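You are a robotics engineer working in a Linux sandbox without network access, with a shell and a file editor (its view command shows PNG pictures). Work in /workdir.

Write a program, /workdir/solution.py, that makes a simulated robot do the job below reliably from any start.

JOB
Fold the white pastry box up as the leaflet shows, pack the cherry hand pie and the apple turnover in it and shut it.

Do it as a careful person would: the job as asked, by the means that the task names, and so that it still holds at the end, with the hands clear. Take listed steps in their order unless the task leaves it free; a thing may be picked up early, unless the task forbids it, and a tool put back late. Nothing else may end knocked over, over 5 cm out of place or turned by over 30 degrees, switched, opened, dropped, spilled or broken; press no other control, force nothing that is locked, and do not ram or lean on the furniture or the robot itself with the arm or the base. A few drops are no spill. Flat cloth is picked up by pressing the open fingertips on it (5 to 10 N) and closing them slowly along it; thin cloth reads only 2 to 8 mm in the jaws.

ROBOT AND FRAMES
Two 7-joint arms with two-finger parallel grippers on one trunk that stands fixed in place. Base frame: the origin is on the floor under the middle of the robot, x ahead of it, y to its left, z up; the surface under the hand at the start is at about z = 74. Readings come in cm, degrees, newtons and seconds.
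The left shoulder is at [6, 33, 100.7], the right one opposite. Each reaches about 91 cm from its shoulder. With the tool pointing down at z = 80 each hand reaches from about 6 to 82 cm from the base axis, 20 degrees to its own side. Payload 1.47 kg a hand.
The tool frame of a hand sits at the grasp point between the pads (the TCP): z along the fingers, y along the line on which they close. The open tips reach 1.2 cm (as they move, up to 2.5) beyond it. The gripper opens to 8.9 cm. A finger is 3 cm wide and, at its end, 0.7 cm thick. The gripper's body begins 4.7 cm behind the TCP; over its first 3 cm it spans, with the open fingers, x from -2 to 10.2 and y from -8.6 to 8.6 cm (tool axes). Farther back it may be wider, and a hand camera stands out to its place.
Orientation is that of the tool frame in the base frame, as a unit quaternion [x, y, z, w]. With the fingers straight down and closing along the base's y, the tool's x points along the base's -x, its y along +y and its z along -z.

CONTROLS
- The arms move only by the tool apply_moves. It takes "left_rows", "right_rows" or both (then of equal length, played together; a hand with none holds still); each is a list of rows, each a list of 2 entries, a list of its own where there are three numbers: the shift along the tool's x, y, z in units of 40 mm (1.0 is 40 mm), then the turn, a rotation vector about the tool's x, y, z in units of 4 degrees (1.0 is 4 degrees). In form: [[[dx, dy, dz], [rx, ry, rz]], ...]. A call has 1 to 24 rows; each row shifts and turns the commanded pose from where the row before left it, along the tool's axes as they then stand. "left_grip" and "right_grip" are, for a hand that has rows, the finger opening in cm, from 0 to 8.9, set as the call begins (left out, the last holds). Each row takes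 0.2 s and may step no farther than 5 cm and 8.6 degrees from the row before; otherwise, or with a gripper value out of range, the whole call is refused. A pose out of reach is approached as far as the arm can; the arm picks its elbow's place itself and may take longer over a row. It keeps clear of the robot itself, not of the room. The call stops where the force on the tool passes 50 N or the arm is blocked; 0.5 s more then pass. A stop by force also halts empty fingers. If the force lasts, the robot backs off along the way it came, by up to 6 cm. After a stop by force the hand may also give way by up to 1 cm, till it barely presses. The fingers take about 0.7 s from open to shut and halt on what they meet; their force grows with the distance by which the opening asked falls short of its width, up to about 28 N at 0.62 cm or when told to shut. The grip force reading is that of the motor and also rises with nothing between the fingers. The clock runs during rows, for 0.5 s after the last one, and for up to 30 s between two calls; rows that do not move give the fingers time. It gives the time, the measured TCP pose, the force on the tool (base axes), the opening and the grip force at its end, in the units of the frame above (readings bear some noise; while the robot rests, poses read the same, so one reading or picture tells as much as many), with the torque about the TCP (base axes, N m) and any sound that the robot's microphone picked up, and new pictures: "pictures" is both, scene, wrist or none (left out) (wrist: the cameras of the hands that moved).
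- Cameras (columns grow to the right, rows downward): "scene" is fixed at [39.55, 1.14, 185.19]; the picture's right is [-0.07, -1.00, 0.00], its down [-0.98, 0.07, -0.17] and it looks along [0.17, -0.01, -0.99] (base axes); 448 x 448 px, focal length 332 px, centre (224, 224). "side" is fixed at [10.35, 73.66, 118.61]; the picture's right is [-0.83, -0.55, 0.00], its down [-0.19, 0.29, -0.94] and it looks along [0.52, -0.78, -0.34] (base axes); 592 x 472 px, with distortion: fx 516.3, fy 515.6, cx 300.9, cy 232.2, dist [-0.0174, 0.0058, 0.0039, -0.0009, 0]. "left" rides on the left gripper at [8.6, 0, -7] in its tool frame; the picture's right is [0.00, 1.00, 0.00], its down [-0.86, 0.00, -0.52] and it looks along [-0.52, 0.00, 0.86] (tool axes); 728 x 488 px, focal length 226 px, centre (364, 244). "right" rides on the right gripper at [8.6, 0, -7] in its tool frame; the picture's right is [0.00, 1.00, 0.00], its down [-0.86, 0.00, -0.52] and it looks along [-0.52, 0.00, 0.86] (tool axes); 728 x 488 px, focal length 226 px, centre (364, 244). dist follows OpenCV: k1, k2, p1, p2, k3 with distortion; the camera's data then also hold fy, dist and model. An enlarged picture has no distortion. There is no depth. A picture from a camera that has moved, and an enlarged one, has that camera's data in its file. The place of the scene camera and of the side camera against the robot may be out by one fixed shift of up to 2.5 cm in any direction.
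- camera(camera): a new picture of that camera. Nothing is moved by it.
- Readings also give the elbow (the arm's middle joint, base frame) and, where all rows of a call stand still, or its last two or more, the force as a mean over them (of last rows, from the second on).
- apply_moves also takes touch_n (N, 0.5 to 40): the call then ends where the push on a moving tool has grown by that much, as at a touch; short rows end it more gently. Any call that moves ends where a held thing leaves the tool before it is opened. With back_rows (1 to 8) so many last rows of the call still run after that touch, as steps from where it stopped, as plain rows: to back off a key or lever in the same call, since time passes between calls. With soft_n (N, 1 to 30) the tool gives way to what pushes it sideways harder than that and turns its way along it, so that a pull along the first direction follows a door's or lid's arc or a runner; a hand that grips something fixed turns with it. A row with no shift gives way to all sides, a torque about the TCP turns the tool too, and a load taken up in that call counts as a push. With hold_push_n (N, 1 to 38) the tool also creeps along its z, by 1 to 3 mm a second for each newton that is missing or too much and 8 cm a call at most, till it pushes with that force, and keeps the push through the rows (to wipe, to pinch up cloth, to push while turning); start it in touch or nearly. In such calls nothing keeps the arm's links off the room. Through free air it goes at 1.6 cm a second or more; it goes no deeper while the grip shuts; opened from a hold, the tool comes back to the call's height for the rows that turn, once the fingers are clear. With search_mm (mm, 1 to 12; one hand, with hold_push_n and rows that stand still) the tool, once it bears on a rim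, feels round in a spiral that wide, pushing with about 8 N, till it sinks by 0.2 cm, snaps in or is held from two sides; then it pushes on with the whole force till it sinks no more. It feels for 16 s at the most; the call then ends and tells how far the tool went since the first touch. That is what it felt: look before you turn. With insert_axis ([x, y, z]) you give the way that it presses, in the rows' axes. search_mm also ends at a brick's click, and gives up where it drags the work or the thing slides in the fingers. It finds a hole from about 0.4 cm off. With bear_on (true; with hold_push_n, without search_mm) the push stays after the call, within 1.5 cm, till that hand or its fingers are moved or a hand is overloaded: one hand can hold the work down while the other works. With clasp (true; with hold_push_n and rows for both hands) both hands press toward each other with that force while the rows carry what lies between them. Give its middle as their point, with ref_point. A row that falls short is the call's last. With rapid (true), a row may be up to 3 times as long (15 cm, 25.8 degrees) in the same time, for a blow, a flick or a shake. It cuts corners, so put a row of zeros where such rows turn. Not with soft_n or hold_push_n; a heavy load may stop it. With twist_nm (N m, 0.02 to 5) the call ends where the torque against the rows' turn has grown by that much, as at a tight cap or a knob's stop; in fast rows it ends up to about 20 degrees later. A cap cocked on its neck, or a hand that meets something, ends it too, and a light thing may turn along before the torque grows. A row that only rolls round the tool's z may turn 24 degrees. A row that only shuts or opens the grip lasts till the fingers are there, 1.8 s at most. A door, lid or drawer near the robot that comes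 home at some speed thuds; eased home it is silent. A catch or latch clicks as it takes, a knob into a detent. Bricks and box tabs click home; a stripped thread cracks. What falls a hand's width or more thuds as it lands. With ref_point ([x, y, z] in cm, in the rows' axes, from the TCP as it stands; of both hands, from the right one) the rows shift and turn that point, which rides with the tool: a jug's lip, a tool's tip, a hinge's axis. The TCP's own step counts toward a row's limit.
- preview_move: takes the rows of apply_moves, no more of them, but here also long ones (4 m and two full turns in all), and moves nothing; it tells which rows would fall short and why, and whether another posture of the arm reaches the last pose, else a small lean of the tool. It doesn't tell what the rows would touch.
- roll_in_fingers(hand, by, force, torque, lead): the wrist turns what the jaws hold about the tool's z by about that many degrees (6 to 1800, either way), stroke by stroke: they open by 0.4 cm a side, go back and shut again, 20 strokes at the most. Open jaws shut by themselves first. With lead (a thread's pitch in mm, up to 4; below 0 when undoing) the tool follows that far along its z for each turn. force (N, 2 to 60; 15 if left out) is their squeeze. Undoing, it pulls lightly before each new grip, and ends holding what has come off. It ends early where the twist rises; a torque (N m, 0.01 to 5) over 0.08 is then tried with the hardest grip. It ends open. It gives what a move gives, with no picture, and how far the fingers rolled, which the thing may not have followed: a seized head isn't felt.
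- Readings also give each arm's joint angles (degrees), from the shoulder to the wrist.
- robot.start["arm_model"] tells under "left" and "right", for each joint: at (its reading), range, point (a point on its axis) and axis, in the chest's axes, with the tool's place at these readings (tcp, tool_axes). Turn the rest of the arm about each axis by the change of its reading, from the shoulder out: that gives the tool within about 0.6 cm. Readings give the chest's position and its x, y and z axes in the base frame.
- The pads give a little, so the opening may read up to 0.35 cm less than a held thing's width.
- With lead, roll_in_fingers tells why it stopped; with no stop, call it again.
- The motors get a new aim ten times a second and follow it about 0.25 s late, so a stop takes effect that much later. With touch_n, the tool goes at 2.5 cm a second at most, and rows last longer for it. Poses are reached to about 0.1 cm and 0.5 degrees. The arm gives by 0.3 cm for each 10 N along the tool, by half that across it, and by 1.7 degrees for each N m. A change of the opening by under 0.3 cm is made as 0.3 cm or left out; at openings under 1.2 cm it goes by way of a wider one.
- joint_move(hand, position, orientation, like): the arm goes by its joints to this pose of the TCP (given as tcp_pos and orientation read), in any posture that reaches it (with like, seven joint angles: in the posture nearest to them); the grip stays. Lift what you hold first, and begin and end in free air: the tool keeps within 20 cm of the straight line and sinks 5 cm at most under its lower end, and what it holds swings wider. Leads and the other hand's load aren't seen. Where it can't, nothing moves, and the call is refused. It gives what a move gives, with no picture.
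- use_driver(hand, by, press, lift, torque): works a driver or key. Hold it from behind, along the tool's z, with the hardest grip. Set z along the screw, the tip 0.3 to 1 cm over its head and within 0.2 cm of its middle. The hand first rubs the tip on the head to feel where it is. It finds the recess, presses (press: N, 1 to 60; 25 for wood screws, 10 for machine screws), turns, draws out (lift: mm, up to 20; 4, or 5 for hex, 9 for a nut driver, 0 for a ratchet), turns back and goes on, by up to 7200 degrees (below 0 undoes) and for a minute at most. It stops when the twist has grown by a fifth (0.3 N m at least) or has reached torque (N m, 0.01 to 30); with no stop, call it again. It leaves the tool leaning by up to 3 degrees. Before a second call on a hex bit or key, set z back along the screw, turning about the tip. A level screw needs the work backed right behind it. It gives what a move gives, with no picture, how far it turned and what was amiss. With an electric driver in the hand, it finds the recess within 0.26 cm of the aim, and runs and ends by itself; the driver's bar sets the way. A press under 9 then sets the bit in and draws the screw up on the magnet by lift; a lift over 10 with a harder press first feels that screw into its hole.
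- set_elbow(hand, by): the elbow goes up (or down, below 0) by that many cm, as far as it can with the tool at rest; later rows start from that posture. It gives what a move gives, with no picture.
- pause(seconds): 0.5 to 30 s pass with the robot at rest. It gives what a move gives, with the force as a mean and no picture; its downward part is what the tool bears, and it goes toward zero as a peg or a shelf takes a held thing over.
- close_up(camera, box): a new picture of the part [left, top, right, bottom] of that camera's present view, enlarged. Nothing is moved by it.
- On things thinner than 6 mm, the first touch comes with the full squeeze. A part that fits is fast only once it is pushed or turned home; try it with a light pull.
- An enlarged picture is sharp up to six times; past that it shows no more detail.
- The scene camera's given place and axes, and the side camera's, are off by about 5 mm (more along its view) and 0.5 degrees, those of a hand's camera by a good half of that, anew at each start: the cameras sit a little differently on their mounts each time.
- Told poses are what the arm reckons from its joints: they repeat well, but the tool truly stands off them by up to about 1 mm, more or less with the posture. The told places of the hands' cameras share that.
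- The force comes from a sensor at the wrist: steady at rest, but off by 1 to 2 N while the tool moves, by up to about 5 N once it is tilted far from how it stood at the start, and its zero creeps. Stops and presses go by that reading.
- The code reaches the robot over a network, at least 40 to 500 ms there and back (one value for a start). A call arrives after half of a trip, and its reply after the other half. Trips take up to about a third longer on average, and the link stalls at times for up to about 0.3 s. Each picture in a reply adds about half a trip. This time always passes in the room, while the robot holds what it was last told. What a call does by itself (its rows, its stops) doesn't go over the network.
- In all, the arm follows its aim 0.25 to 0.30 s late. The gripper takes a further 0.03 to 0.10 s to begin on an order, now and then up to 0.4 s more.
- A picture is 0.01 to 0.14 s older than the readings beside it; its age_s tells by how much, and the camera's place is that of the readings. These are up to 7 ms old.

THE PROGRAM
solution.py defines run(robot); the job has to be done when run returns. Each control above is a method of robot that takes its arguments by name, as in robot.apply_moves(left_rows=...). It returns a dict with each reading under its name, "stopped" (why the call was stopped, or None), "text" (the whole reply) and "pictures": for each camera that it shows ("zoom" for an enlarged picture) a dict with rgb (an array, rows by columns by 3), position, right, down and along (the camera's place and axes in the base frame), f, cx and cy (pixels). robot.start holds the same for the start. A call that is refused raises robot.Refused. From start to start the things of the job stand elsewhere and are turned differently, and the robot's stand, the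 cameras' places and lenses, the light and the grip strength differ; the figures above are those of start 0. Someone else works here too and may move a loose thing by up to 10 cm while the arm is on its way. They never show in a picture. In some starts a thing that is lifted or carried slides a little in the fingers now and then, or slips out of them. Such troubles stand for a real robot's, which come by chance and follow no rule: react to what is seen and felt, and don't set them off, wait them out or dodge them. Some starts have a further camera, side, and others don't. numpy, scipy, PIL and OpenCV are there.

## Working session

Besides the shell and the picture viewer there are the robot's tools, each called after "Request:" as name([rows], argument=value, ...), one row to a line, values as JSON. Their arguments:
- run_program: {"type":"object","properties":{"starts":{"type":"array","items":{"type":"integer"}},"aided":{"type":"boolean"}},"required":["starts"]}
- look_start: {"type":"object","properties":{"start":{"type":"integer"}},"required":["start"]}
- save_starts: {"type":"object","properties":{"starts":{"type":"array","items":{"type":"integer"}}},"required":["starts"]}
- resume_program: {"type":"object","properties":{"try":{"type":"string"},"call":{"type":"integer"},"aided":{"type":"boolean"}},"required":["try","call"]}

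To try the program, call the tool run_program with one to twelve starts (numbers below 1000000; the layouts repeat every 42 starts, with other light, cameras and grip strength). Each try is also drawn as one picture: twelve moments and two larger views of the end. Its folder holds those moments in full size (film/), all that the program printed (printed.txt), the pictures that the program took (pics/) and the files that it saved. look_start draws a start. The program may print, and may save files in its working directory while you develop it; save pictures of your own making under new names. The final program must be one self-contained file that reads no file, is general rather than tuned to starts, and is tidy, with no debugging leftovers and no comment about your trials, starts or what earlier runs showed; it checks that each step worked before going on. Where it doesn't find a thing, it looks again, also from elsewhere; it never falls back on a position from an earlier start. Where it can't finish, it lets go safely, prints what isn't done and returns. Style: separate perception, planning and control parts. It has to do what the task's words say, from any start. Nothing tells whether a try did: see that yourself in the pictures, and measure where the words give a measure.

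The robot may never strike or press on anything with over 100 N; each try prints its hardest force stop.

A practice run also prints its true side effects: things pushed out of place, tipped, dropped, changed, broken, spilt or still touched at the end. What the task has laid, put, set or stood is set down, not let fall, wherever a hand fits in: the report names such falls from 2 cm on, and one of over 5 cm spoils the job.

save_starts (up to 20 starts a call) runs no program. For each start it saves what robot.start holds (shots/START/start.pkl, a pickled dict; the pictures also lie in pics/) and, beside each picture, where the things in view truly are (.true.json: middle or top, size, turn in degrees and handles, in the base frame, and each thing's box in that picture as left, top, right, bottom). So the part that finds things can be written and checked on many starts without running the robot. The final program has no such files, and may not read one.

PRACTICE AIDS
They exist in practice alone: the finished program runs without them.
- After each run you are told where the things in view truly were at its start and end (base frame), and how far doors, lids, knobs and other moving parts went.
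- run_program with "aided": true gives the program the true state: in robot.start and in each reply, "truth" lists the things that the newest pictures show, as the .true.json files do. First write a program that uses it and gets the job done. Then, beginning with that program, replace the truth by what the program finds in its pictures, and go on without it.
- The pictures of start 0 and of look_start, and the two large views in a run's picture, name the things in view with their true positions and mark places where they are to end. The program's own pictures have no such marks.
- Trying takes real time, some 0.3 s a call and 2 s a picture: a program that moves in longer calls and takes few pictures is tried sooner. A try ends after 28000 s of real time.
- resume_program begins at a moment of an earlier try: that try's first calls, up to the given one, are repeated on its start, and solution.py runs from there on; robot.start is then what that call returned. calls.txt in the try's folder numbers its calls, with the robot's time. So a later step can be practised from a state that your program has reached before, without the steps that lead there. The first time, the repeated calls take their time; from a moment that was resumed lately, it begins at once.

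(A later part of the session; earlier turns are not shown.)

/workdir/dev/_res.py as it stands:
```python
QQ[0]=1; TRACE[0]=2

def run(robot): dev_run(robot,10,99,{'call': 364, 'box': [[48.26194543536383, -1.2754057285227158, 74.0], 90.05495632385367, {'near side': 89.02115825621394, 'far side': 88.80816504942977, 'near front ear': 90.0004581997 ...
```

```bash
cd /workdir; cat src/d_plan.py
```

```text
# ======================================================================
# Planning
# ======================================================================

Stations = namedtuple("Stations", "tray lid packing")

SLOT_U, SLOT_V = 3.6, -0.8
BERTH, LANE = HALF_U + 7.0, HALF_U + 8.1
PASTRY_GAP = 7.2
SURVEY_PLACES = (27.0, 15.0, 40.0)

# How far (cm, degrees) the box may lie from its station.
ROUGHLY, AT_THE_EDGE, DRAGGED, CARRIED = (4.0, 12.0), (2.0, 6.0), (1.3, 3.0), (0.7, 2.5)


def plan_stations(edge, table, sense):
    """Where the box lies while the tray is folded, while the lid is lifted, and from then on.

    At the first two the near panels hang over the table's edge, so that a finger
    gets under them.  The nearer the edge is, the farther the lid has to lie from
    the shoulder of the hand that lifts it.
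    """
    def station(x, y, heading=90.0):
        return Box((x, sense * y, table), sense * heading)

    return Stations(tray=station(edge + 10.8, np.interp(edge, [27.0, 42.0], [-1.0, -8.0])),
                    lid=station(edge + 9.8, np.interp(edge, [27.0, 32.0, 37.0, 42.0], [-37.0, -33.0, -25.0, -12.0])),
                    packing=station(edge + np.interp(edge, [34.0, 42.0], [12.5, 10.5]),
                                    np.interp(edge, [27.0, 42.0], [-10.0, 3.0]),
                                    np.interp(edge, [36.0, 42.0], [90.0, 95.0])))


def blank_areas(box):
    """Rectangles (box, u range, v range) that cover the flat blank."""
    return [(box, (-14.6, 14.6), (-14.6, 14.6)), (box, (-13.5, 13.5), (14.6, 31.5)), (box, (-8.7, 8.7), (-20.2, 36.2))]


def work_areas(blank, stations):
    """Rectangles on the table over which the card or the fingers pass."""
    areas = [area for share in np.linspace(0.2, 1.0, 5) for area in blank_areas(blank.towards(stations.tray, share))]
    areas += [(stations.tray, (-15.0, 19.0), (-14.0, 14.0)), (stations.tray, (-3.0, 3.0), (-26.0, 0.0))]
    return areas + lid_areas(stations.tray, stations)


def lid_areas(box, stations):
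    """Rectangles over which the card or the fingers pass once the tray is folded."""
    _, lid, packing = stations
    places = [box.towards(lid, 0.5), lid, lid.towards(packing, 0.5), packing]
    areas = [area for place in places
             for area in ((place, (-9.5, 9.5), (-11.0, 36.2)), (place, (-13.5, 13.5), (15.0, 31.5)))]
    return areas + [(packing, (0.0, 16.0), (25.0, 36.0)), (packing, (-3.0, 3.0), (-26.0, 43.0))]


def clearance(points, areas):
    """How far some points stay from the nearest of some rectangles."""
    gaps = []
    for box, across, along in areas:
        u, v, _ = box.local(points).T
        gaps.append(np.hypot(u - np.clip(u, *across), v - np.clip(v, *along)).min())
    return min(gaps)


def lid_footprint(box):
    """Points on the table under the upright lid."""
    return np.array([box.at(u, v) for u in sweep(-LID_HALF_U, LID_HALF_U, 2.0) for v in sweep(HALF_V, 17.0, 2.0)])


def distances(points, obstacles):
    """For each of some points, how far the nearest obstacle is as seen from above."""
    return cdist(np.array(points)[:, :2], obstacles[:, :2]).min(axis=1, initial=100.0)


def crowding(pose, gap, obstacles):
    """How much a hand lacks of staying a centimetre off some obstacles."""
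    centres, radii = zip(*hand_bulk(pose, gap))
    return max(0.0, 1.0 - (distances(centres, obstacles) - radii).min())


def parking_spot(arm, pastry, areas, edge, obstacles):
    """The nearest spot in reach that is clear of the work and of the things at the back of the table."""
    def room(spot):
        return min(clearance(spot + outline, areas), distances([spot], obstacles)[0] - 10.0, 3.0)

    outline = np.array([(x, y, 0.0) for x in (-2.6, 2.6) for y in (-4.8, 0.0, 4.8)])
    spots = [np.array([edge + depth, arm.side * y, pastry.centre[2]])
             for depth in np.arange(8.0, 33.1, 1.0) for y in np.arange(20.0, 50.1, 2.0)]
    best = max((spot for spot in spots if arm.reach(spot) < ARM_REACH - 0.5),
               key=lambda spot: (room(spot), -np.linalg.norm(spot - pastry.centre)))
    return Pastry(pastry.name, best, np.cross(UP, AHEAD))


def drag_spots(blank, goal, front, rear, edge):
    """For each hand a spot on the blank that it can press on all the way to the goal."""
    def usable(arm, spot):
        return all(point[0] > edge + 3.0 and arm.reach(point) < ARM_REACH
                   for point in (blank.at(*spot), goal.at(*spot)))

    flat = [(u, v) for v in (-17.0, -12.0, -7.0) for u in (0.0, -6.0, 6.0)]
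    choices = {front: flat if blank.angles[SIDE[FAR]] < 45.0 else [(0.0, -3.0), (0.0, 1.0)],
               rear: [(u, v) for v in (27.0, 22.0, 17.0) for u in (0.0, 6.0, -6.0)]}
    spots = {arm: next((spot for spot in options if usable(arm, spot)), None) for arm, options in choices.items()}
    if None in spots.values():
        raise Trouble("the blank lies out of reach")
    return spots


def sweep(first, last, step):
    return np.linspace(first, last, int(np.ceil(abs(last - first) / step)) + 1)


def survey_pose(arm, y):
    """A pose from which a hand's camera sees its half of the table."""
    return np.array([45.0, arm.side * y, 112.0]), aim(leaning(-AHEAD, 34.0), AHEAD)


def look_pose(arm, box, v, height):
    """A pose from which a hand's camera sees the whole width of the box."""
    return arm.within_reach((box.at(-1.6, v, height), aim(-UP, box.u)))


def study_pose(arm, point, spin):
    """A pose over a point, with the camera turned off the way in which the arm reaches out."""
    return arm.within_reach((point, aim(-UP, turn(UP, spin) @ level(point - arm.shoulder))))


def peer_pose(arm, point, distance=16.0):
    """A pose with the fingers pointing at a spot on the table."""
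    outward = unit(level(point - arm.shoulder))
    fingers = leaning(-outward, np.interp(arm.reach(point), [62.0, 88.0], [0.0, 35.0]))
    return point - distance * fingers, aim(fingers, outward)


def fold_pose(hinge, inward, length, angle, tilt, camera, depth=1.5, floor=None):
    """The tool pose that holds a panel at an angle with the blade's narrow side.

    The panel turns about a level crease through `hinge`, towards `inward`.  Its
    edge rests on the blade `depth` above the end till the panel lies along the
    blade; from there on the blade's corner bears on its face.  `camera` is +1
    if the camera leads and -1 if it trails.  The blade stays above `floor`.
    """
    panel = -inward * cosd(angle) + UP * sind(angle)
    outside = -inward * sind(angle) - UP * cosd(angle)
    fingers = leaning(-inward, tilt)
    corner = hinge + length * panel + CARD / 2 * outside
    if angle >= 90 - tilt:
        corner = corner - depth * panel
    elif floor is None:
        corner = corner + depth * fingers
    else:
        corner = corner + min(depth, (corner[2] - floor - 2 * BLADE_HALF_WIDTH * sind(tilt)) / cosd(tilt)) * fingers
    return pose_at(corner, aim(fingers, camera * inward), (camera * BLADE_HALF_WIDTH, 0.0, TIP))


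def blank_lift_pose(box, angle):
    """The blade under the near edge of the blank, which turns about the far side's crease."""
    pose = fold_pose(box.at(HALF_U, 4.0, CARD / 2), box.u, 2 * HALF_U + SIDE_HEIGHT, angle, 20.0, 1, 1.8)
    return shifted(pose, 0.15 * box.u)


def side_pose(box, side, angle):
    """The blade against a side wall."""
    hinge = box.at(side * HALF_U, -4.0 * side, CARD / 2)
    if side == FAR:
        return fold_pose(hinge, -box.u, SIDE_HEIGHT, angle, 0.0, -1, floor=box.origin[2] + 0.2)
    tilt = np.interp(angle, [90.0, 150.0], [20.0, 0.0])
    return shifted(fold_pose(hinge, box.u, SIDE_HEIGHT, angle, tilt, 1), 0.15 * (angle < 62) * box.u)


def upright_pose(box, side, distance):
    """The blade at a distance from where a side wall stands when it is upright."""
    return pose_at(box.at(side * (HALF_U + CARD / 2 + BLADE_HALF_WIDTH + distance), -4.0, 3.0), aim(-UP, box.u))


def easing_pose(box, side, end, angle):
    """The blade inside the tray, against the top edge of a side wall."""
    edge = HALF_U + SIDE_HEIGHT * cosd(angle) - CARD / 2
    return pose_at(box.at(side * (edge - BLADE_HALF_WIDTH), 6.0 * end, 4.0), aim(-UP, box.u))


def ear_pose(box, side, end, angle):
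    """The blade against an ear, along the ear's crease."""
    outward, onward, slope = side * box.u, end * box.v, box.angles[SIDE[side]]
    crease = outward * cosd(slope) + UP * sind(slope)
    inward = -outward * sind(slope) + UP * cosd(slope)
    ear = onward * cosd(angle) + inward * sind(angle)
    outside = onward * sind(angle) - inward * cosd(angle)
    axes = aim(-crease, box.u)
    reach = BLADE_HALF_WIDTH * abs(outside @ axes[:, 0]) + 1.2 * abs(outside @ axes[:, 1])
    root = box.at(side * HALF_U, end * EAR_V, CARD / 2)
    return pose_at(root + 3.0 * crease + 3.6 * ear + (reach + CARD / 2) * outside, axes)


def side_grip(box):
    """The jaws astride the near side, and the way up that side."""
    slope = box.angles[SIDE[NEAR]]
    upward = box.along(-cosd(slope), 0.0, sind(slope))
    return (box.at(-HALF_U, 3.0) + 4.2 * upward, aim(-upward * cosd(25.0) - box.v * sind(25.0), box.v)), upward


def front_wall_pose(box, angle):
    """The blade against the end of the front wall, while the inner wall is still in line with it."""
    return fold_pose(box.at(0.0, -HALF_V, CARD / 2), box.v, 11.0, angle, 20.0, -1, 1.8, box.origin[2] + 0.2)


def inner_wall_grip(box, front, bend, distance=5.6):
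    """The jaws astride the inner wall, which is bent against the front wall."""
    point = box.at(0.0, -HALF_V, CARD / 2)
    for length, angle in ((WALL_HEIGHT, front), (RIM, front + bend / 2), (distance, front + bend)):
        point = point + length * box.rising(180.0 - angle)
    return point, aim(leaning(-box.v, 90.0 - front - bend), box.u)


def jaw_pose(box, finger, v, w, gap, tilt=0.0):
    """Open jaws across the front wall, with the inner (+1) or outer (-1) finger's end at a place."""
    axes = aim(leaning(-box.v, tilt), box.u)
    return pose_at(box.at(5.0, v, w), axes, (0.0, finger * np.sign(axes[:, 1] @ box.v) * gap / 2, TIP))


def rim_press_pose(box):
    """The blade just over the rim of the front wall, clear of the hand that holds that wall."""
    return pose_at(box.at(-5.2, -8.45, 7.0), aim(leaning(box.along(-0.7, 0.7), 28.0), -box.v))


def tray_grip(box):
    """The jaws astride the locked front wall."""
    return box.at(0.0, -HALF_V + RIM / 2, 5.0), aim(-UP, box.u)


def lid_slope(box):
    """The slope of the line from the back wall's foot to the lid's end."""
    return box.angles["back wall"] + 0.76 * box.angles["lid"]


def lid_point(box, slope, u, v, above=0.0):
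    """A point of the lid while it is in line with the back wall."""
    return box.at(u, HALF_V, CARD / 2) + (v - HALF_V) * box.rising(slope) + above * box.rising(slope + 90.0)


def lid_lift_pose(box, slope):
    """The blade under the front edge of the near wing, which hangs over the table's edge."""
    away, tilt = box.along(-0.34, 0.94), 38.0
    axes = aim(leaning(away, tilt), -away)
    share = np.clip((slope - (78.0 - tilt)) / 12.0, 0.0, 1.0)
    beyond = (1 - share) * axes[:, 2] + share * unit(0.3 * box.u - box.rising(slope))
    return pose_at(lid_point(box, slope, -12.4, 29.7, -CARD / 2) + 2.0 * beyond, axes, (BLADE_HALF_WIDTH, 0.0, TIP))


def lid_press_pose(box, slope):
    """The blade on the inside of the lid."""
    axes = aim(leaning(-box.v, 20.0), box.u)
    spot = (0.0, -FINGER_THICKNESS * np.sign(axes[:, 1] @ box.v), TIP)
    return pose_at(lid_point(box, slope, 0.0, 19.0, 0.1), axes, spot)


def wing_pose(box, side, angle):
    """The blade against a wing of the lid, which lies flat on the table."""
    tilt = np.interp(angle, [60.0, 130.0], [22.0, 0.0]) if side == NEAR else 0.0
    floor = box.origin[2] + 0.15 if side == FAR else None
    hinge = box.at(side * LID_HALF_U, 27.0, CARD / 2)
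    return fold_pose(hinge, -side * box.u, WING_HEIGHT, angle, tilt, -side, 1.6, floor)


def wing_grip(box, angle):
    """The jaws astride the end of the far wing, with the fingers along its crease."""
    slope = lid_slope(box)
    outward = box.u * cosd(angle) + box.rising(slope + 90.0) * sind(angle)
    return lid_point(box, slope, LID_HALF_U, 30.0) + 3.2 * outward, aim(-box.rising(slope), outward)


def flap_grip(box, angle):
    """The jaws astride the flap; the hand stays steep enough to be clear of the table."""
    slope = lid_slope(box)
    return (lid_point(box, slope, 0.0, FLAP_V) + 4.0 * box.rising(slope + angle),
            aim(-box.rising(max(slope + angle, 28.0)), box.u))


def lid_end_pose(box, slope):
    """The blade under the end of the lid."""
    hinge = box.at(0.0, HALF_V, CARD / 2)
    return fold_pose(hinge, -box.v, FLAP_V - HALF_V, slope, 45.0, 1, 1.0, box.origin[2] + 0.3)


def lid_face_pose(box, back, lid, distance, tilt, camera=1):
    """The blade's corner on the outside of the lid; `camera` is +1 if the camera leads and -1 if it trails."""
    slope = back + lid
    point = (box.at(0.0, HALF_V, CARD / 2) + WALL_HEIGHT * box.rising(back) + distance * box.rising(slope)
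             + CARD / 2 * box.rising(slope - 90.0))
    return pose_at(point, aim(leaning(box.v, tilt), -camera * box.v), (camera * BLADE_HALF_WIDTH, 0.0, TIP))


def tuck_pose(box, lid, flap):
    """The blade's corner on the outside of the flap, with the back wall upright."""
    point = (box.at(0.0, HALF_V, CARD / 2 + WALL_HEIGHT) + LID_LENGTH * box.rising(90.0 + lid)
             + 1.8 * box.rising(90.0 + lid + flap) + CARD / 2 * box.rising(lid + flap))
    return pose_at(point, aim(leaning(-box.v, 20.0), -box.v), (-BLADE_HALF_WIDTH, 0.0, TIP))


def backstop_pose(box, end):
    """The blade's corner against the outside of the front or back wall."""
    height, tilt = (3.0, 40.0) if end == FRONT else (4.3, 22.0)
    return pose_at(box.at(0.0, end * (HALF_V + 0.17), height), aim(leaning(end * box.v, tilt), end * box.v),
                   (-BLADE_HALF_WIDTH, 0.0, TIP))


def pastry_grip(arm, pastry, obstacles, twist=0.0):
    """The jaws astride a pastry's thin edge, with the wrist as near to a twist as its stop and some obstacles allow."""
    def cost(pose):
        hindrance = crowding(pose, PASTRY_GAP, obstacles) + max(0.0, abs(arm.twist(*pose)) - 155.0)
        return abs(arm.twist(*pose) - np.clip(twist, -55.0, 55.0)) + 100.0 * hindrance

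    return min((pose_at(pastry.centre - 0.05 * UP, aim(-UP, sign * pastry.direction)) for sign in (1, -1)), key=cost)


def rake_path(arm, pastry):
    """Two poses between which the parted fingers draw a pastry in."""
    outward = unit(level(pastry.centre - arm.shoulder))
    behind = pastry.centre + (np.max((pastry.outline - pastry.centre) @ outward) + 1.4) * outward
    tilt = np.interp(arm.reach(behind), [75.0, 86.0, 90.0], [25.0, 48.0, 60.0])
    start = pose_at(behind + 0.7 * UP, aim(leaning(-outward, tilt), outward), (-BLADE_HALF_WIDTH, 0.0, TIP))
    return start, shifted(start, -max(arm.reach(pastry.centre) - ARM_REACH + 5.0, 6.0) * outward)


def lies_inside(box, pastry, margin=1.0):
    """Whether a pastry lies in the tray and keeps off its walls, where the wings and the flap come down."""
    return np.abs(box.local(pastry.outline)[:, :2]).max() < HALF_V - margin


def first_half(box, first, second):
    """The half of the tray for the first pastry, such that the second need not be carried over it."""
    return FAR if box.local(second.centre)[1] < -BERTH < box.local(first.centre)[1] else NEAR


def way_into(box, start, slot):
    """Points on the table from a pastry to its slot, round the upright lid: those passed low, and those passed high.

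    From the back of the table the way first leads straight in, to a lane beside the box.
    """
    u, v, _ = box.local(start)
    if max(abs(u), abs(v)) < BERTH and v < HALF_V:
        return [start], [slot]
    if v < -BERTH:
        return [start, box.at(min(u, LANE), v), box.at(box.local(slot)[0], -BERTH)], [slot]
    if v > 8.0:
        corner = [box.at(LANE, v)] if u > LANE or v > 21.0 else []
        return [start, *corner, box.at(LANE, 8.0)], [box.at(14.8, 1.8), box.at(8.8, SLOT_V), slot]
    share = BERTH / max(abs(u), abs(v))
    return [start, box.at(share * u, min(share * v, 1.8))], [slot]


def carry_legs(arm, low, high, direction, obstacles):
    """The paths of a held pastry: off the table, just over it, and then at the height of the walls.

    The hand turns its camera to a direction at the first place that has room for it.
    """
    def turning_at(index):
        spin = arm.glide((places[index], axes), (places[index], final))
        return [*((place, axes) for place in places[:index + 1]), *spin, *((place, final) for place in places[index:])]

    (position, axes), final = arm.pose, aim(-UP, direction)
    low, high = ([level(point) + position[2] * UP for point in points] for points in (low, high))
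    places = [low[0], *(a + share * (b - a) for a, b in zip(low, low[1:])
                        for share in sweep(0.0, 1.0, 4.0 / (np.linalg.norm(b - a) + 0.01))[1:])]
    places = np.array(places) + (1.2 if len(low) > 1 else 7.0) * UP
    way = min(map(turning_at, range(len(places))),
              key=lambda poses: round(sum(crowding(pose, arm.gap, obstacles) ** 2 for pose in poses), 1))
    legs = [[(position + 1.2 * UP, axes)], way]
    return legs + [[(point + 7.0 * UP, final) for point in (low[-1], *high)]] if high else legs
```

```bash
cd /workdir; cat src/c2_pastry.py; ls runs/078_start37; wc -l runs/078_start37/calls.txt; cut -c1-220 runs/078_start37/calls.txt | head -70
```

```text
def outline_stencil(name, angle, cell):
    """Weights that count a pastry's area and, less and against it, a band round it."""
    half = int(7.0 / cell)
    mask = np.zeros((2 * half + 1,) * 2, np.uint8)
    corners = Pastry(name, np.zeros(3), compass(angle)).outline[:, 1::-1] / cell + half
    cv2.fillConvexPoly(mask, np.round(16.0 * corners).astype(np.int32), 255, cv2.LINE_AA, 4)
    inside = mask.astype(np.float32) / 255.0
    band = (ndimage.distance_transform_edt(mask < 128) * cell < 1.3) - inside
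    return inside * cell ** 2, np.clip(band, 0.0, 1.0).astype(np.float32) * cell ** 2


def find_pastries(view, centre, spans, cell):
    """What looks like pastry round a spot on the table: for each such thing, how well each outline fits it."""
    x, y = (np.arange(-span - 7.0, span + 7.0, cell) for span in spans)
    grid = centre + np.stack(np.broadcast_arrays(x[:, None], y, 0.8), axis=-1)
    pixels, depth = view.project(grid)
    seen = ((depth > 1.0) & ~view.lookup(view.hidden, pixels, True)).astype(np.float32)
    crust = seen * cv2.remap(view.crust_map(), pixels.astype(np.float32), None, cv2.INTER_LINEAR)
    crust = ndimage.grey_closing(crust, 1 + 2 * round(0.4 / cell))
    angles = np.arange(0.0, 360.0, 30.0 * cell)
    scores, cost = {}, 0.7 * seen + 0.3
    for name in OUTLINES:
        stencils = [outline_stencil(name, angle, cell) for angle in angles]
        scores[name] = np.array([cv2.filter2D(crust, -1, 2.0 * inside - band) - cv2.filter2D(cost, -1, inside)
                                 for inside, band in stencils])
    best = np.max([score.max(axis=0) for score in scores.values()], axis=0)
    finds = []
    for row, column in np.argwhere((best == ndimage.maximum_filter(best, int(8.0 / cell))) & (best > 8.0)):
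        near = np.linalg.norm(grid - grid[row, column], axis=2) < 2.5
        fits = {}
        for name, score in scores.items():
            turning, place = np.unravel_index(score[:, near].argmax(), (len(angles), near.sum()))
            fits[name] = (score[:, near].max(), Pastry(name, grid[near][place] - 0.8 * UP, compass(angles[turning])))
        finds.append(fits)
    return finds


def name_pastries(finds, known):
    """Give each name to the find that it suits best, minding where the pastries were last seen."""
    def worth(name, fits):
        if fits is None:
            return 12.0
        score, pastry = fits[name]
        return score - (min(0.5 * np.linalg.norm(pastry.centre - known[name].centre), 7.0) if name in known else 0.0)

    pairs = [{PIE: pie, TURNOVER: turnover} for pie in (*finds, None) for turnover in (*finds, None)
             if not (pie and turnover) or np.linalg.norm(pie[PIE][1].centre - turnover[TURNOVER][1].centre) > 4.8]
    best = max(pairs, key=lambda pair: sum(worth(name, fits) for name, fits in pair.items()))
    return {name: fits[name][1] for name, fits in best.items() if fits}


def find_standing(views, box, edge):
    """Points at the back of the table that pale things such as the leaflet cover in every view."""
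    x, y = np.arange(edge + 28.0, edge + 62.0), np.arange(-65.0, 66.0)
    grid = np.stack(np.broadcast_arrays(x[:, None], y, box.origin[2]), axis=-1)
    covered, bare = np.zeros((2, len(x), len(y)), bool)
    for view in views:
        pixels, _ = view.project(grid)
        by_box = cv2.dilate(Card(box).cover(view), np.ones((9, 9), np.uint8)) > 0
        seen = ~view.lookup(view.hidden | by_box, pixels, True)
        pale = ndimage.binary_closing(view.lookup(view.card_map(0.7), pixels, 0.0) > -0.7, np.ones((3, 3)))
        covered |= seen & pale
        bare |= seen & ~pale
    return grid[ndimage.binary_dilation(ndimage.binary_opening(covered & ~bare, np.ones((3, 3))))]


class Eyes:
    """Takes pictures and finds the box and the pastries in them."""

    def __init__(self, body):
        self.body = body
        self.mounts = {arm.name: np.zeros(6) for arm in body.arms}

    def view(self, camera):
        picture = self.body.picture(camera)
        robot_parts = [ball for arm in self.body.arms for ball in arm.bulk()]
        return View(camera, picture, robot_parts, self.mounts.get(camera, np.zeros(6)))

    def overview(self):
        return [self.view(camera) for camera in (*self.mounts, "scene")]

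    def calibrate(self, blank, views):
        """Learn how the hands' cameras sit from views of the flat blank.  Gives the blank if all views agree."""
        mounts = {camera: np.zeros(6) for camera in self.mounts}
        blank = fit_box(blank, (), views[-2:], WIDE)
        doubt = np.array([2.0, 2.0, 4.0, *[0.01] * len(CREASES)])
        blank = Box(blank.origin, blank.heading)
        blank = refine(blank, state_of(blank), doubt, views, (12.0, 9.0, 6.0, 4.0, 3.0, 3.0, 2.0, 2.0), mounts)
        if min(judge(blank, [view])[1] for view in views) < 0.65:
            return None
        self.mounts = mounts
        return blank

    @staticmethod
    def measure(expected, loose, free, views):
        """The box near where it is expected, or None.  If the `loose` creases do not explain it, `free` ones may."""
        box = fit_box(expected, loose, views)
        if judge(box, views)[1] > 0.78:
            return box
        box = max((box, fit_box(expected, free, views, WIDE)), key=lambda fit: judge(fit, views)[0])
        return box if judge(box, views)[1] > 0.72 else None

    @staticmethod
    def search(shape, loose, views):
        """A box that is folded about like another, anywhere on the table, or None."""
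        middle = Box((*WORK_MIDDLE, shape.origin[2]), shape.heading, shape.angles)
        box = scan(middle, views, (20.0, 46.0, 180.0), (2.0, 2.0, 6.0))
        close = [view for view in views if view.camera != "scene"]
        box = fit_box(Box(box.origin, box.heading, shape.angles), loose, close)
        return box if judge(box, close)[1] > 0.55 else None

    @staticmethod
    def pastries(views, known, table, around=None):
        """The pastries that show on the whole table or, more finely, round a spot."""
        centre, spans, cell = ((62.0, 0.0), (40.0, 62.0), 0.35) if around is None else (around[:2], (13.0, 13.0), 0.18)
        finds = [(np.linalg.norm(fits[PIE][1].centre - view.eye), fits) for view in views
                 for fits in find_pastries(view, np.array([*centre, table]), spans, cell)]
        return name_pastries([{name: (score - 0.15 * max(distance - 50.0, 0.0), pastry)
                               for name, (score, pastry) in fits.items()} for distance, fits in finds], known)


calls.txt
film
film.png
pics
printed.txt
solution.py
387 runs/078_start37/calls.txt
1 5.7 s apply_moves
2 8.9 s apply_moves
3 9.3 s camera
4 10.0 s camera
5 10.7 s camera
6 18.8 s apply_moves
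7 21.0 s apply_moves
8 25.4 s apply_moves
9 26.7 s apply_moves
10 29.4 s apply_moves
11 31.6 s apply_moves
12 34.7 s apply_moves
13 39.0 s apply_moves
14 39.5 s camera
15 40.1 s camera
16 45.0 s apply_moves
17 45.5 s camera
18 46.2 s camera
19 49.4 s apply_moves
20 49.8 s camera
21 50.5 s camera
22 54.2 s apply_moves
23 54.6 s camera
24 55.3 s camera
25 63.3 s apply_moves
26 63.7 s camera
27 64.4 s camera
28 69.2 s apply_moves
29 69.6 s camera
30 70.3 s camera
31 74.3 s apply_moves
32 74.8 s camera
33 75.4 s camera
34 79.1 s apply_moves
35 79.5 s camera
36 80.2 s camera
37 87.3 s apply_moves
38 87.7 s camera
39 88.4 s camera
40 93.2 s apply_moves
41 93.6 s camera
42 94.3 s camera
43 97.3 s apply_moves
44 97.8 s camera
45 98.5 s camera
46 102.1 s apply_moves
47 102.5 s camera
48 103.2 s camera
49 112.0 s apply_moves
50 112.4 s camera
51 113.1 s camera
52 113.8 s camera
53 119.4 s apply_moves
54 119.8 s camera
55 120.5 s camera
56 123.6 s apply_moves
57 127.2 s apply_moves
58 128.7 s apply_moves
59 134.9 s apply_moves
60 138.7 s apply_moves
61 141.8 s apply_moves
62 142.2 s camera
63 142.9 s camera
64 150.3 s apply_moves
65 154.1 s apply_moves
66 155.6 s apply_moves
67 159.6 s apply_moves
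68 161.9 s apply_moves
69 162.3 s camera
70 163.0 s camera
```

```bash
cd /workdir; cat dev/off2.py; echo ------; cat dev/pm.py; echo -----; ls runs/078_start37/pics | head -60; cat runs/078_start37/pics/$(ls runs/078_start37/pics | grep json | sed -n 8p)
```

```text
"""offline helpers on runs without records"""
import sys,json,glob,os,cv2,numpy as np
sys.path.insert(0,'/workdir/dev')
src=''.join(open(f).read() for f in sorted(glob.glob('/workdir/src/*.py')))
exec(compile(src,'sol','exec'),globals())
from pm import picmap
np.set_printoptions(precision=1,suppress=True,linewidth=200)
SHORT={'near side':'NS','far side':'FS','near front ear':'NFE','far front ear':'FFE','near back ear':'NBE','far back ear':'FBE','front wall':'FW','rim':'WT','inner wall':'IW','back wall':'BW','lid':'LID','flap':'FL','near wing':'NW','far wing':'FWG'}
def show(b): return 'NONE' if b is None else f"({b.origin[0]:.1f},{b.origin[1]:.1f},{b.heading:.1f}) "+' '.join(f"{SHORT[c]}={b.angles[c]:.0f}" for c in CREASES if c not in TRAY)
def hand_balls(j,gap=0.0):
    R=np.array([j[k] for k in('right','down','along')]).T
    C=np.array([[0,1,0],[-0.857,0,-0.515],[-0.515,0,0.857]]).T
    axes=R@C.T; pos=np.array(j['position'])-axes@np.array([8.6,0,-7]); jaw=gap/2
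    balls=[((0.0,s*y,z),r) for s in(1,-1) for y,z,r in((jaw+0.2,1.2,1.9),(jaw+0.5,-0.8,2.1),(jaw+1.2,-3.0,2.4),(2.8+0.7*jaw,-6.0,3.0))]
    balls+=[((x,0.0,z),r) for x,z,r in((4.5,-8.0,2.5),(8.6,-8.0,3.3),(0,-8.0,4.6),(0,-12.0,5.0),(0,-16.0,5.2),(0,-20.0,6.0))]
    return [(pos+axes@c,r) for c,r in balls]
def views(run,calls,mounts=None,gap=0.0):
    P={c:p for c,t,p in picmap(run)}; out=[]
    J={c:json.load(open(P[c][:-4]+'.json')) for c in calls}
    parts=[b for c in calls if 'scene' not in P[c] for b in hand_balls(J[c],gap)]
    for c in calls:
        cam=P[c].split('_')[-1][:-4]; j=dict(J[c],rgb=cv2.imread(P[c])[...,::-1].copy())
        out.append(View(cam,j,parts,(mounts or {}).get(cam,np.zeros(6))))
    return out
class B0:
    class A:
        def __init__(s,n): s.name=n
    arms=(A('left'),A('right'))
def calibrated(run,x,y,yaw):
    cams=[(c,p) for c,t,p in picmap(run)]; k=[i for i,(c,p) in enumerate(cams) if 'scene' in p][0]
    while 'scene' in cams[k+3][1]: k+=3
    cs=[c for c,p in cams[k+1:k+7]]
    V=sum((views(run,cs[i:i+2]) for i in(0,2,4)),[]); e=Eyes(B0); e.calibrate(Box((x,y,74.0),yaw+90),V); return e.mounts
------
#!/usr/bin/env python3
"""dev/pm.py RUN FIRSTCALL LASTCALL OUT [cols] [camera]: mosaic of the program's pictures with their call numbers"""
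import sys,glob,os,cv2,numpy as np
def picmap(run):
    calls=[l.split() for l in open(f'/workdir/runs/{run}/calls.txt')]
    cams=[(int(c[0]),float(c[1])) for c in calls if len(c)>3 and c[3]=='camera']
    pics=sorted(p for p in glob.glob(f'/workdir/runs/{run}/pics/*.png') if not os.path.basename(p).startswith('000'))
    assert len(cams)==len(pics),(len(cams),len(pics))
    return [(c,t,p) for (c,t),p in zip(cams,pics)]
if __name__=='__main__':
    run,a,b,out=sys.argv[1],int(sys.argv[2]),int(sys.argv[3]),sys.argv[4]
    cols=int(sys.argv[5]) if len(sys.argv)>5 else 4
    cam=sys.argv[6] if len(sys.argv)>6 else ''
    W=1600//cols; H=W*488//728
    tiles=[]
    for c,t,p in picmap(run):
        if a<=c<=b and cam in os.path.basename(p):
            im=cv2.imread(p); s=min(W/im.shape[1],H/im.shape[0]); im=cv2.resize(im,None,fx=s,fy=s,interpolation=cv2.INTER_AREA)
            tile=np.zeros((H,W,3),np.uint8); tile[:im.shape[0],:im.shape[1]]=im[:H,:W]
            cv2.putText(tile,f'{c} {t:.0f}s {os.path.basename(p)[:-4]}',(3,14),0,0.5,(0,255,255),1); tiles.append(tile)
    while len(tiles)%cols: tiles.append(np.zeros((H,W,3),np.uint8))
    cv2.imwrite(out,np.vstack([np.hstack(tiles[i:i+cols]) for i in range(0,len(tiles),cols)]))
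-----
000_left.json
000_left.png
000_right.json
000_right.png
000_scene.json
000_scene.png
000_side.json
000_side.png
004_left.json
004_left.png
005_right.json
005_right.png
006_scene.json
006_scene.png
019_left.json
019_left.png
020_right.json
020_right.png
023_left.json
023_left.png
024_right.json
024_right.png
026_left.json
026_left.png
027_right.json
027_right.png
030_left.json
030_left.png
031_right.json
031_right.png
034_left.json
034_left.png
035_right.json
035_right.png
038_left.json
038_left.png
039_right.json
039_right.png
042_left.json
042_left.png
043_right.json
043_right.png
045_left.json
045_left.png
047_right.json
047_right.png
050_left.json
050_left.png
051_right.json
051_right.png
054_left.json
054_left.png
055_right.json
055_right.png
057_left.json
057_left.png
058_right.json
058_right.png
061_left.json
061_left.png
{"position": [42.58, 33.9, 95.04], "right": [0.8522, -0.5232, -0.0004], "down": [-0.4481, -0.7301, 0.5159], "along": [-0.2702, -0.4395, -0.8567], "f": 226.2, "cx": 364.0, "cy": 244.0, "age_s": 0.025}
```

```bash
cd /workdir; cat dev/dbg.py; echo -----; cat dev/aided.py; echo ----; cat dev/mk.sh; echo ----; cat dev/res2.py; echo; cat dev/e31.py
```

```text
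# ---------------- development aids ----------------
import pickle, time, builtins
def print(*a):
    t=' '.join(str(x) for x in a)
    with open('log.txt','a') as f: f.write(t+'\n')
    if not t.startswith(('[','==','   ')) and 'click' not in t: builtins.print(f'@{NCALL[0]}',t[:200])
np.set_printoptions(precision=1, suppress=True, linewidth=200)
SHORT={'near side':'NS','far side':'FS','near front ear':'NFE','far front ear':'FFE','near back ear':'NBE','far back ear':'FBE','front wall':'FW','rim':'WT','inner wall':'IW','back wall':'BW','lid':'LID','flap':'FL','near wing':'NW','far wing':'FWG'}
TRACE=[0]; QQ=[0]; TRUTH={}; FRESH=set(); NCALL=[0]; RECORD=[]; NPIC=[0]; JOB=[None]; STATES={}
def _note(rep):
    if rep.get('truth'): FRESH.clear()
    for t in rep.get('truth',[]) or []:
        k=t['name'].replace('white pastry box ',''); TRUTH[k]=t; FRESH.add(k)
_call=Body.call
def _dcall(self,control,**a):
    NCALL[0]+=1
    if TRACE[0]>1 and control=='apply_moves': a['pictures']='scene'
    if control in('joint_move','set_elbow'): q0=self.readings[a['hand']+'_joint angles']; t0=self.readings['clock']
    rep=_call(self,control,**a); _note(rep)
    if TRACE[0]>1 and control=='apply_moves': NPIC[0]+=len(rep['pictures'])
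    if TRACE[0] and control=='apply_moves' and JOB[0].box:
        b=JOB[0].box; t=''
        for arm in self.arms:
            if arm.name+'_rows' in a: t+=f" {'F' if arm is JOB[0].front else 'R'} tip {b.local(arm.tip)} f {arm.force@b.axes} gap {arm.gap:.2f}/{arm.squeeze:.1f} n={len(a[arm.name+'_rows'])}"+(f" q {np.round(arm.reading('joint angles')).astype(int)}" if QQ[0] else '')
        if TRACE[0]>1: tb=true_box(); t+=' | '+show(tb,LAST[1]); LAST[1]=tb
        print(f"   {NCALL[0]}{t} {(rep['stopped'] or '')[:60]}")
    if control in('joint_move','set_elbow'):
        print(f"[{NCALL[0]}] {control} {a['hand']} {np.round(q0).astype(int)} -> {np.round(rep[a['hand']+'_joint angles']).astype(int)} dt {rep['clock']-t0:.1f} {rep['stopped'] or ''}")
    if control=='camera':
        NPIC[0]+=1; rep['pictures'][a['camera']]['n']=NPIC[0]
    for line in rep.get('text','').split('\n'):
        if any(w in line for w in ('thud','heard','out of reach')): print('  !!',NCALL[0],line[:150].replace('approached as far as the arm can',''))
    return rep
Body.call=_dcall
def truth_name(crease,sense):
    n={'rim':'wall top','flap':'lid flap'}.get(crease,crease).replace('wing','lid wing')
    return n.replace('near','left' if sense>0 else 'right').replace('far','right' if sense>0 else 'left')
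def true_box(prior=None,fresh=None):
    t=TRUTH['white pastry box']; b=Box([*t['centre'][:2],74.0],t['yaw']+90,prior and prior.angles)
    for c in CREASES:
        k=truth_name(c,b.sense)
        if k in (fresh if fresh is not None else TRUTH) and 'now' in TRUTH[k]: b.angles[c]=TRUTH[k]['now']
    return b
def show(b,ref=None):
    return f"({b.origin[0]:.1f},{b.origin[1]:.1f},{b.heading:.0f}) "+' '.join(f"{SHORT[c]}={b.angles[c]:.0f}" for c in CREASES if abs(b.angles[c]-(ref.angles[c] if ref else 0))>2.5)
def true_pastry(name):
    t=TRUTH[name]; return Pastry(name,np.array([*t['centre'][:2],74.0]),compass(t['yaw']))
def record(kind,pics,**more):
    RECORD.append(dict(kind=kind,call=NCALL[0],pics=[p['n'] for p in pics],truth={k:dict(v) for k,v in TRUTH.items()},readings={k:v for k,v in JOB[0].body.readings.items() if k not in('pictures','truth','text','arm_model')},**more))
    pickle.dump(RECORD,open('record.pkl','wb'))
def plain(b): return (b.origin.tolist(),b.heading,dict(b.angles))
LAST=[None,None]
_view,_measure,_search,_past,_cal=Eyes.view,Eyes.measure,Eyes.search,Eyes.pastries,Eyes.calibrate
def _dview(self,camera):
    v=_view(self,camera); v.n=NPIC[0]; v.fresh=set(FRESH); return v
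def _rec(kind,views,**more):
    record(kind,[{'n':v.n} for v in views],mounts=dict(JOB[0].eyes.mounts),fresh=set().union(*[v.fresh for v in views]),**more)
def versus(b,views):
    if b is None: return 'NONE'
    t=f"q {judge(b,[v for v in views if v.camera!='scene'])[1]:.2f}"
    if not TRUTH: return t
    fresh=set().union(*[v.fresh for v in views]); tb=true_box(); d=tb.local(b.origin)
    bad=[f"{SHORT[c]}={b.angles[c]:.0f}/{tb.angles[c]:.0f}" for c in CREASES if truth_name(c,tb.sense) in fresh and abs(b.angles[c]-tb.angles[c])>(12 if c in('rim','inner wall','flap') else 5)]
    if np.abs(d[:2]).max()>0.4 or abs(wrap(b.heading-tb.heading))>1.2: bad.append('POSE')
    return t+f" err {d[0]:+.2f} {d[1]:+.2f} {wrap(b.heading-tb.heading):+.1f} "+('BAD '+' '.join(bad) if bad else '')
def _dmeasure(expected,loose,free,views):
    t=time.process_time(); b=_measure(expected,loose,free,views); t=time.process_time()-t
    _rec('measure',views,expected=plain(expected),loose=set(loose),free=set(free),got=b and plain(b))
    print(f"[{NCALL[0]}] {JOB[0].body.readings['clock']:.0f}s {''.join(v.camera[0] for v in views)} {show(b,LAST[0]) if b else ''} | {versus(b,views)} cpu {t:.1f}"); LAST[0]=Box(*plain(b)) if b else LAST[0]; return b
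def _dsearch(shape,loose,views):
    t=time.process_time(); b=_search(shape,loose,views); t=time.process_time()-t
    _rec('search',views,expected=plain(shape),loose=set(loose),got=b and plain(b))
    print(f"[{NCALL[0]}] search {show(b) if b else ''} | {versus(b,views)} cpu {t:.1f}"); return b
def _dcal(self,blank,views):
    b=_cal(self,blank,views); _rec('calibrate',views,expected=plain(blank))
    print(f"[{NCALL[0]}] calibrate {show(b) if b else ''} | {versus(b,views)} each {[round(float(judge(b or blank,[v])[1]),2) for v in views]}"); return b
def _dpast(views,known,table,around=None):
    P=_past(views,known,table,around); _rec('pastries',views,known={n:(p.centre,p.direction) for n,p in known.items()},around=around); t=''
    for n,p in P.items():
        t+=f" {n[0]} {p.centre[:2]} {bearing(p.direction):.0f}"
        if n in TRUTH:
            q=true_pastry(n); e=np.linalg.norm(level(p.centre-q.centre)); a=wrap(bearing(p.direction)-bearing(q.direction)); t+=f" err {e:.1f} {a:+.0f}"+(' BAD' if e>1.5 or abs(a)>15 else '')
    print(f"[{NCALL[0]}] pastries{t}"); return P
Eyes.view,Eyes.calibrate=_dview,_dcal
Eyes.measure,Eyes.search,Eyes.pastries=map(staticmethod,(_dmeasure,_dsearch,_dpast))
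def dev_run(robot,first=0,last=99,state=None):
    _note(robot.start); job=JOB[0]=Job(robot)
    if state:
        job.box=Box(*state['box']); job.edge=state['edge']; job.front,job.rear=job.body.arms[::-job.box.sense]
        job.stations=plan_stations(job.edge,job.table,job.box.sense); job.holder=state['holder'] and getattr(job.body,state['holder'])
        job.pastries={n:Pastry(n,*map(np.array,p)) for n,p in state['pastries'].items()}; NCALL[0]=state['call']
        if first>5: job.free-=TRAY
        job.packed={k:int(np.sign(v)) for k,v in state.get('packed',{}).items()}
        job.body.table_corner=(job.edge,job.table); job.station=job.stations[0 if first<7 else 1 if first<9 else 2]
        if state.get('mounts'): job.eyes.mounts={k:np.array(v) for k,v in state['mounts'].items()}
    for i,(name,step) in list(enumerate(job.steps+[('end',None)]))[first:last+2]:
        if job.box:
            STATES[i]=dict(call=NCALL[0],box=plain(job.box),edge=job.edge,packed={k:float(v) for k,v in job.packed.items()},holder=job.holder and job.holder.name,pastries={n:(p.centre.tolist(),p.direction.tolist()) for n,p in job.pastries.items()},mounts={k:v.tolist() for k,v in getattr(job.eyes,'mounts',{}).items()})
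            pickle.dump(STATES,open('states.pkl','wb'))
        if i>last or step is None: break
        print(f"== {i} {name} @{NCALL[0]}"+(f" edge {job.edge:.1f} table {job.table:.2f}" if i==1 else ''))
        try: step()
        except Trouble as t:
            job.let_go(); print('STOPPED',t); return
    print('DONE')
-----
def run(robot): dev_run(robot)
----
#!/bin/bash
cd /workdir; cat src/*.py dev/dbg.py "$@" > solution.py; python3 -m py_compile solution.py
----
"""helper: build a resume harness for a run without states.pkl"""
import subprocess
exec(open('/workdir/dev/off2.py').read())
A0=dict.fromkeys(CREASES,90.0); A0.update({'back wall':46,'lid':37,'flap':60,'near wing':95,'far wing':95,'near back ear':94,'far back ear':94})
def clean(x):
    if isinstance(x,dict): return {k:clean(v) for k,v in x.items()}
    if isinstance(x,(list,tuple,np.ndarray)): return [clean(v) for v in x]
    if hasattr(x,'item'): return x.item()
    return x
def state(run,start,call,edge,pastries,packed,sense=1,angles={}):
    M=calibrated(run,*start); st=plan_stations(edge,74.0,sense).packing
    b=Eyes.measure(Box(st.origin,st.heading,{**A0,**angles}),{'back wall','lid'},set(CREASES)-TRAY,views(run,[call-1,call],M)); print(show(b))
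    return clean(dict(call=call,box=(b.origin,b.heading,b.angles),edge=edge,packed=packed,holder=None,mounts=M,
        pastries={n:((x,y,74.0),compass(a)) for n,(x,y,a) in pastries.items()}))
def build(step,st,trace=2,qq=1,last=99,extra=''):
    open('/workdir/dev/_res.py','w').write(f"QQ[0]={qq}; TRACE[0]={trace}\n{extra}\ndef run(robot): dev_run(robot,{step},{last},{st!r})\n")
    subprocess.run(['/workdir/dev/mk.sh','dev/_res.py'])

_pack=Job.pack
def _dpack(self,name):
    TRACE[0]=1; QQ[0]=1
    _pack(self,name)
Job.pack=_dpack
_stock=Job.take_stock
def _dstock(self,y):
    v=_stock(self,y); s=self.standing
    print(f"[{NCALL[0]}] standing {len(s)}"+(f" x {s[:,0].min():.0f}..{s[:,0].max():.0f} y {s[:,1].min():.0f}..{s[:,1].max():.0f}" if len(s) else '')); return v
Job.take_stock=_dstock
def run(robot): dev_run(robot)
```

```bash
cd /workdir; python3 dev/pm.py 078_start37 14 48 /tmp/a.png 4
```

```text
(no output)
```

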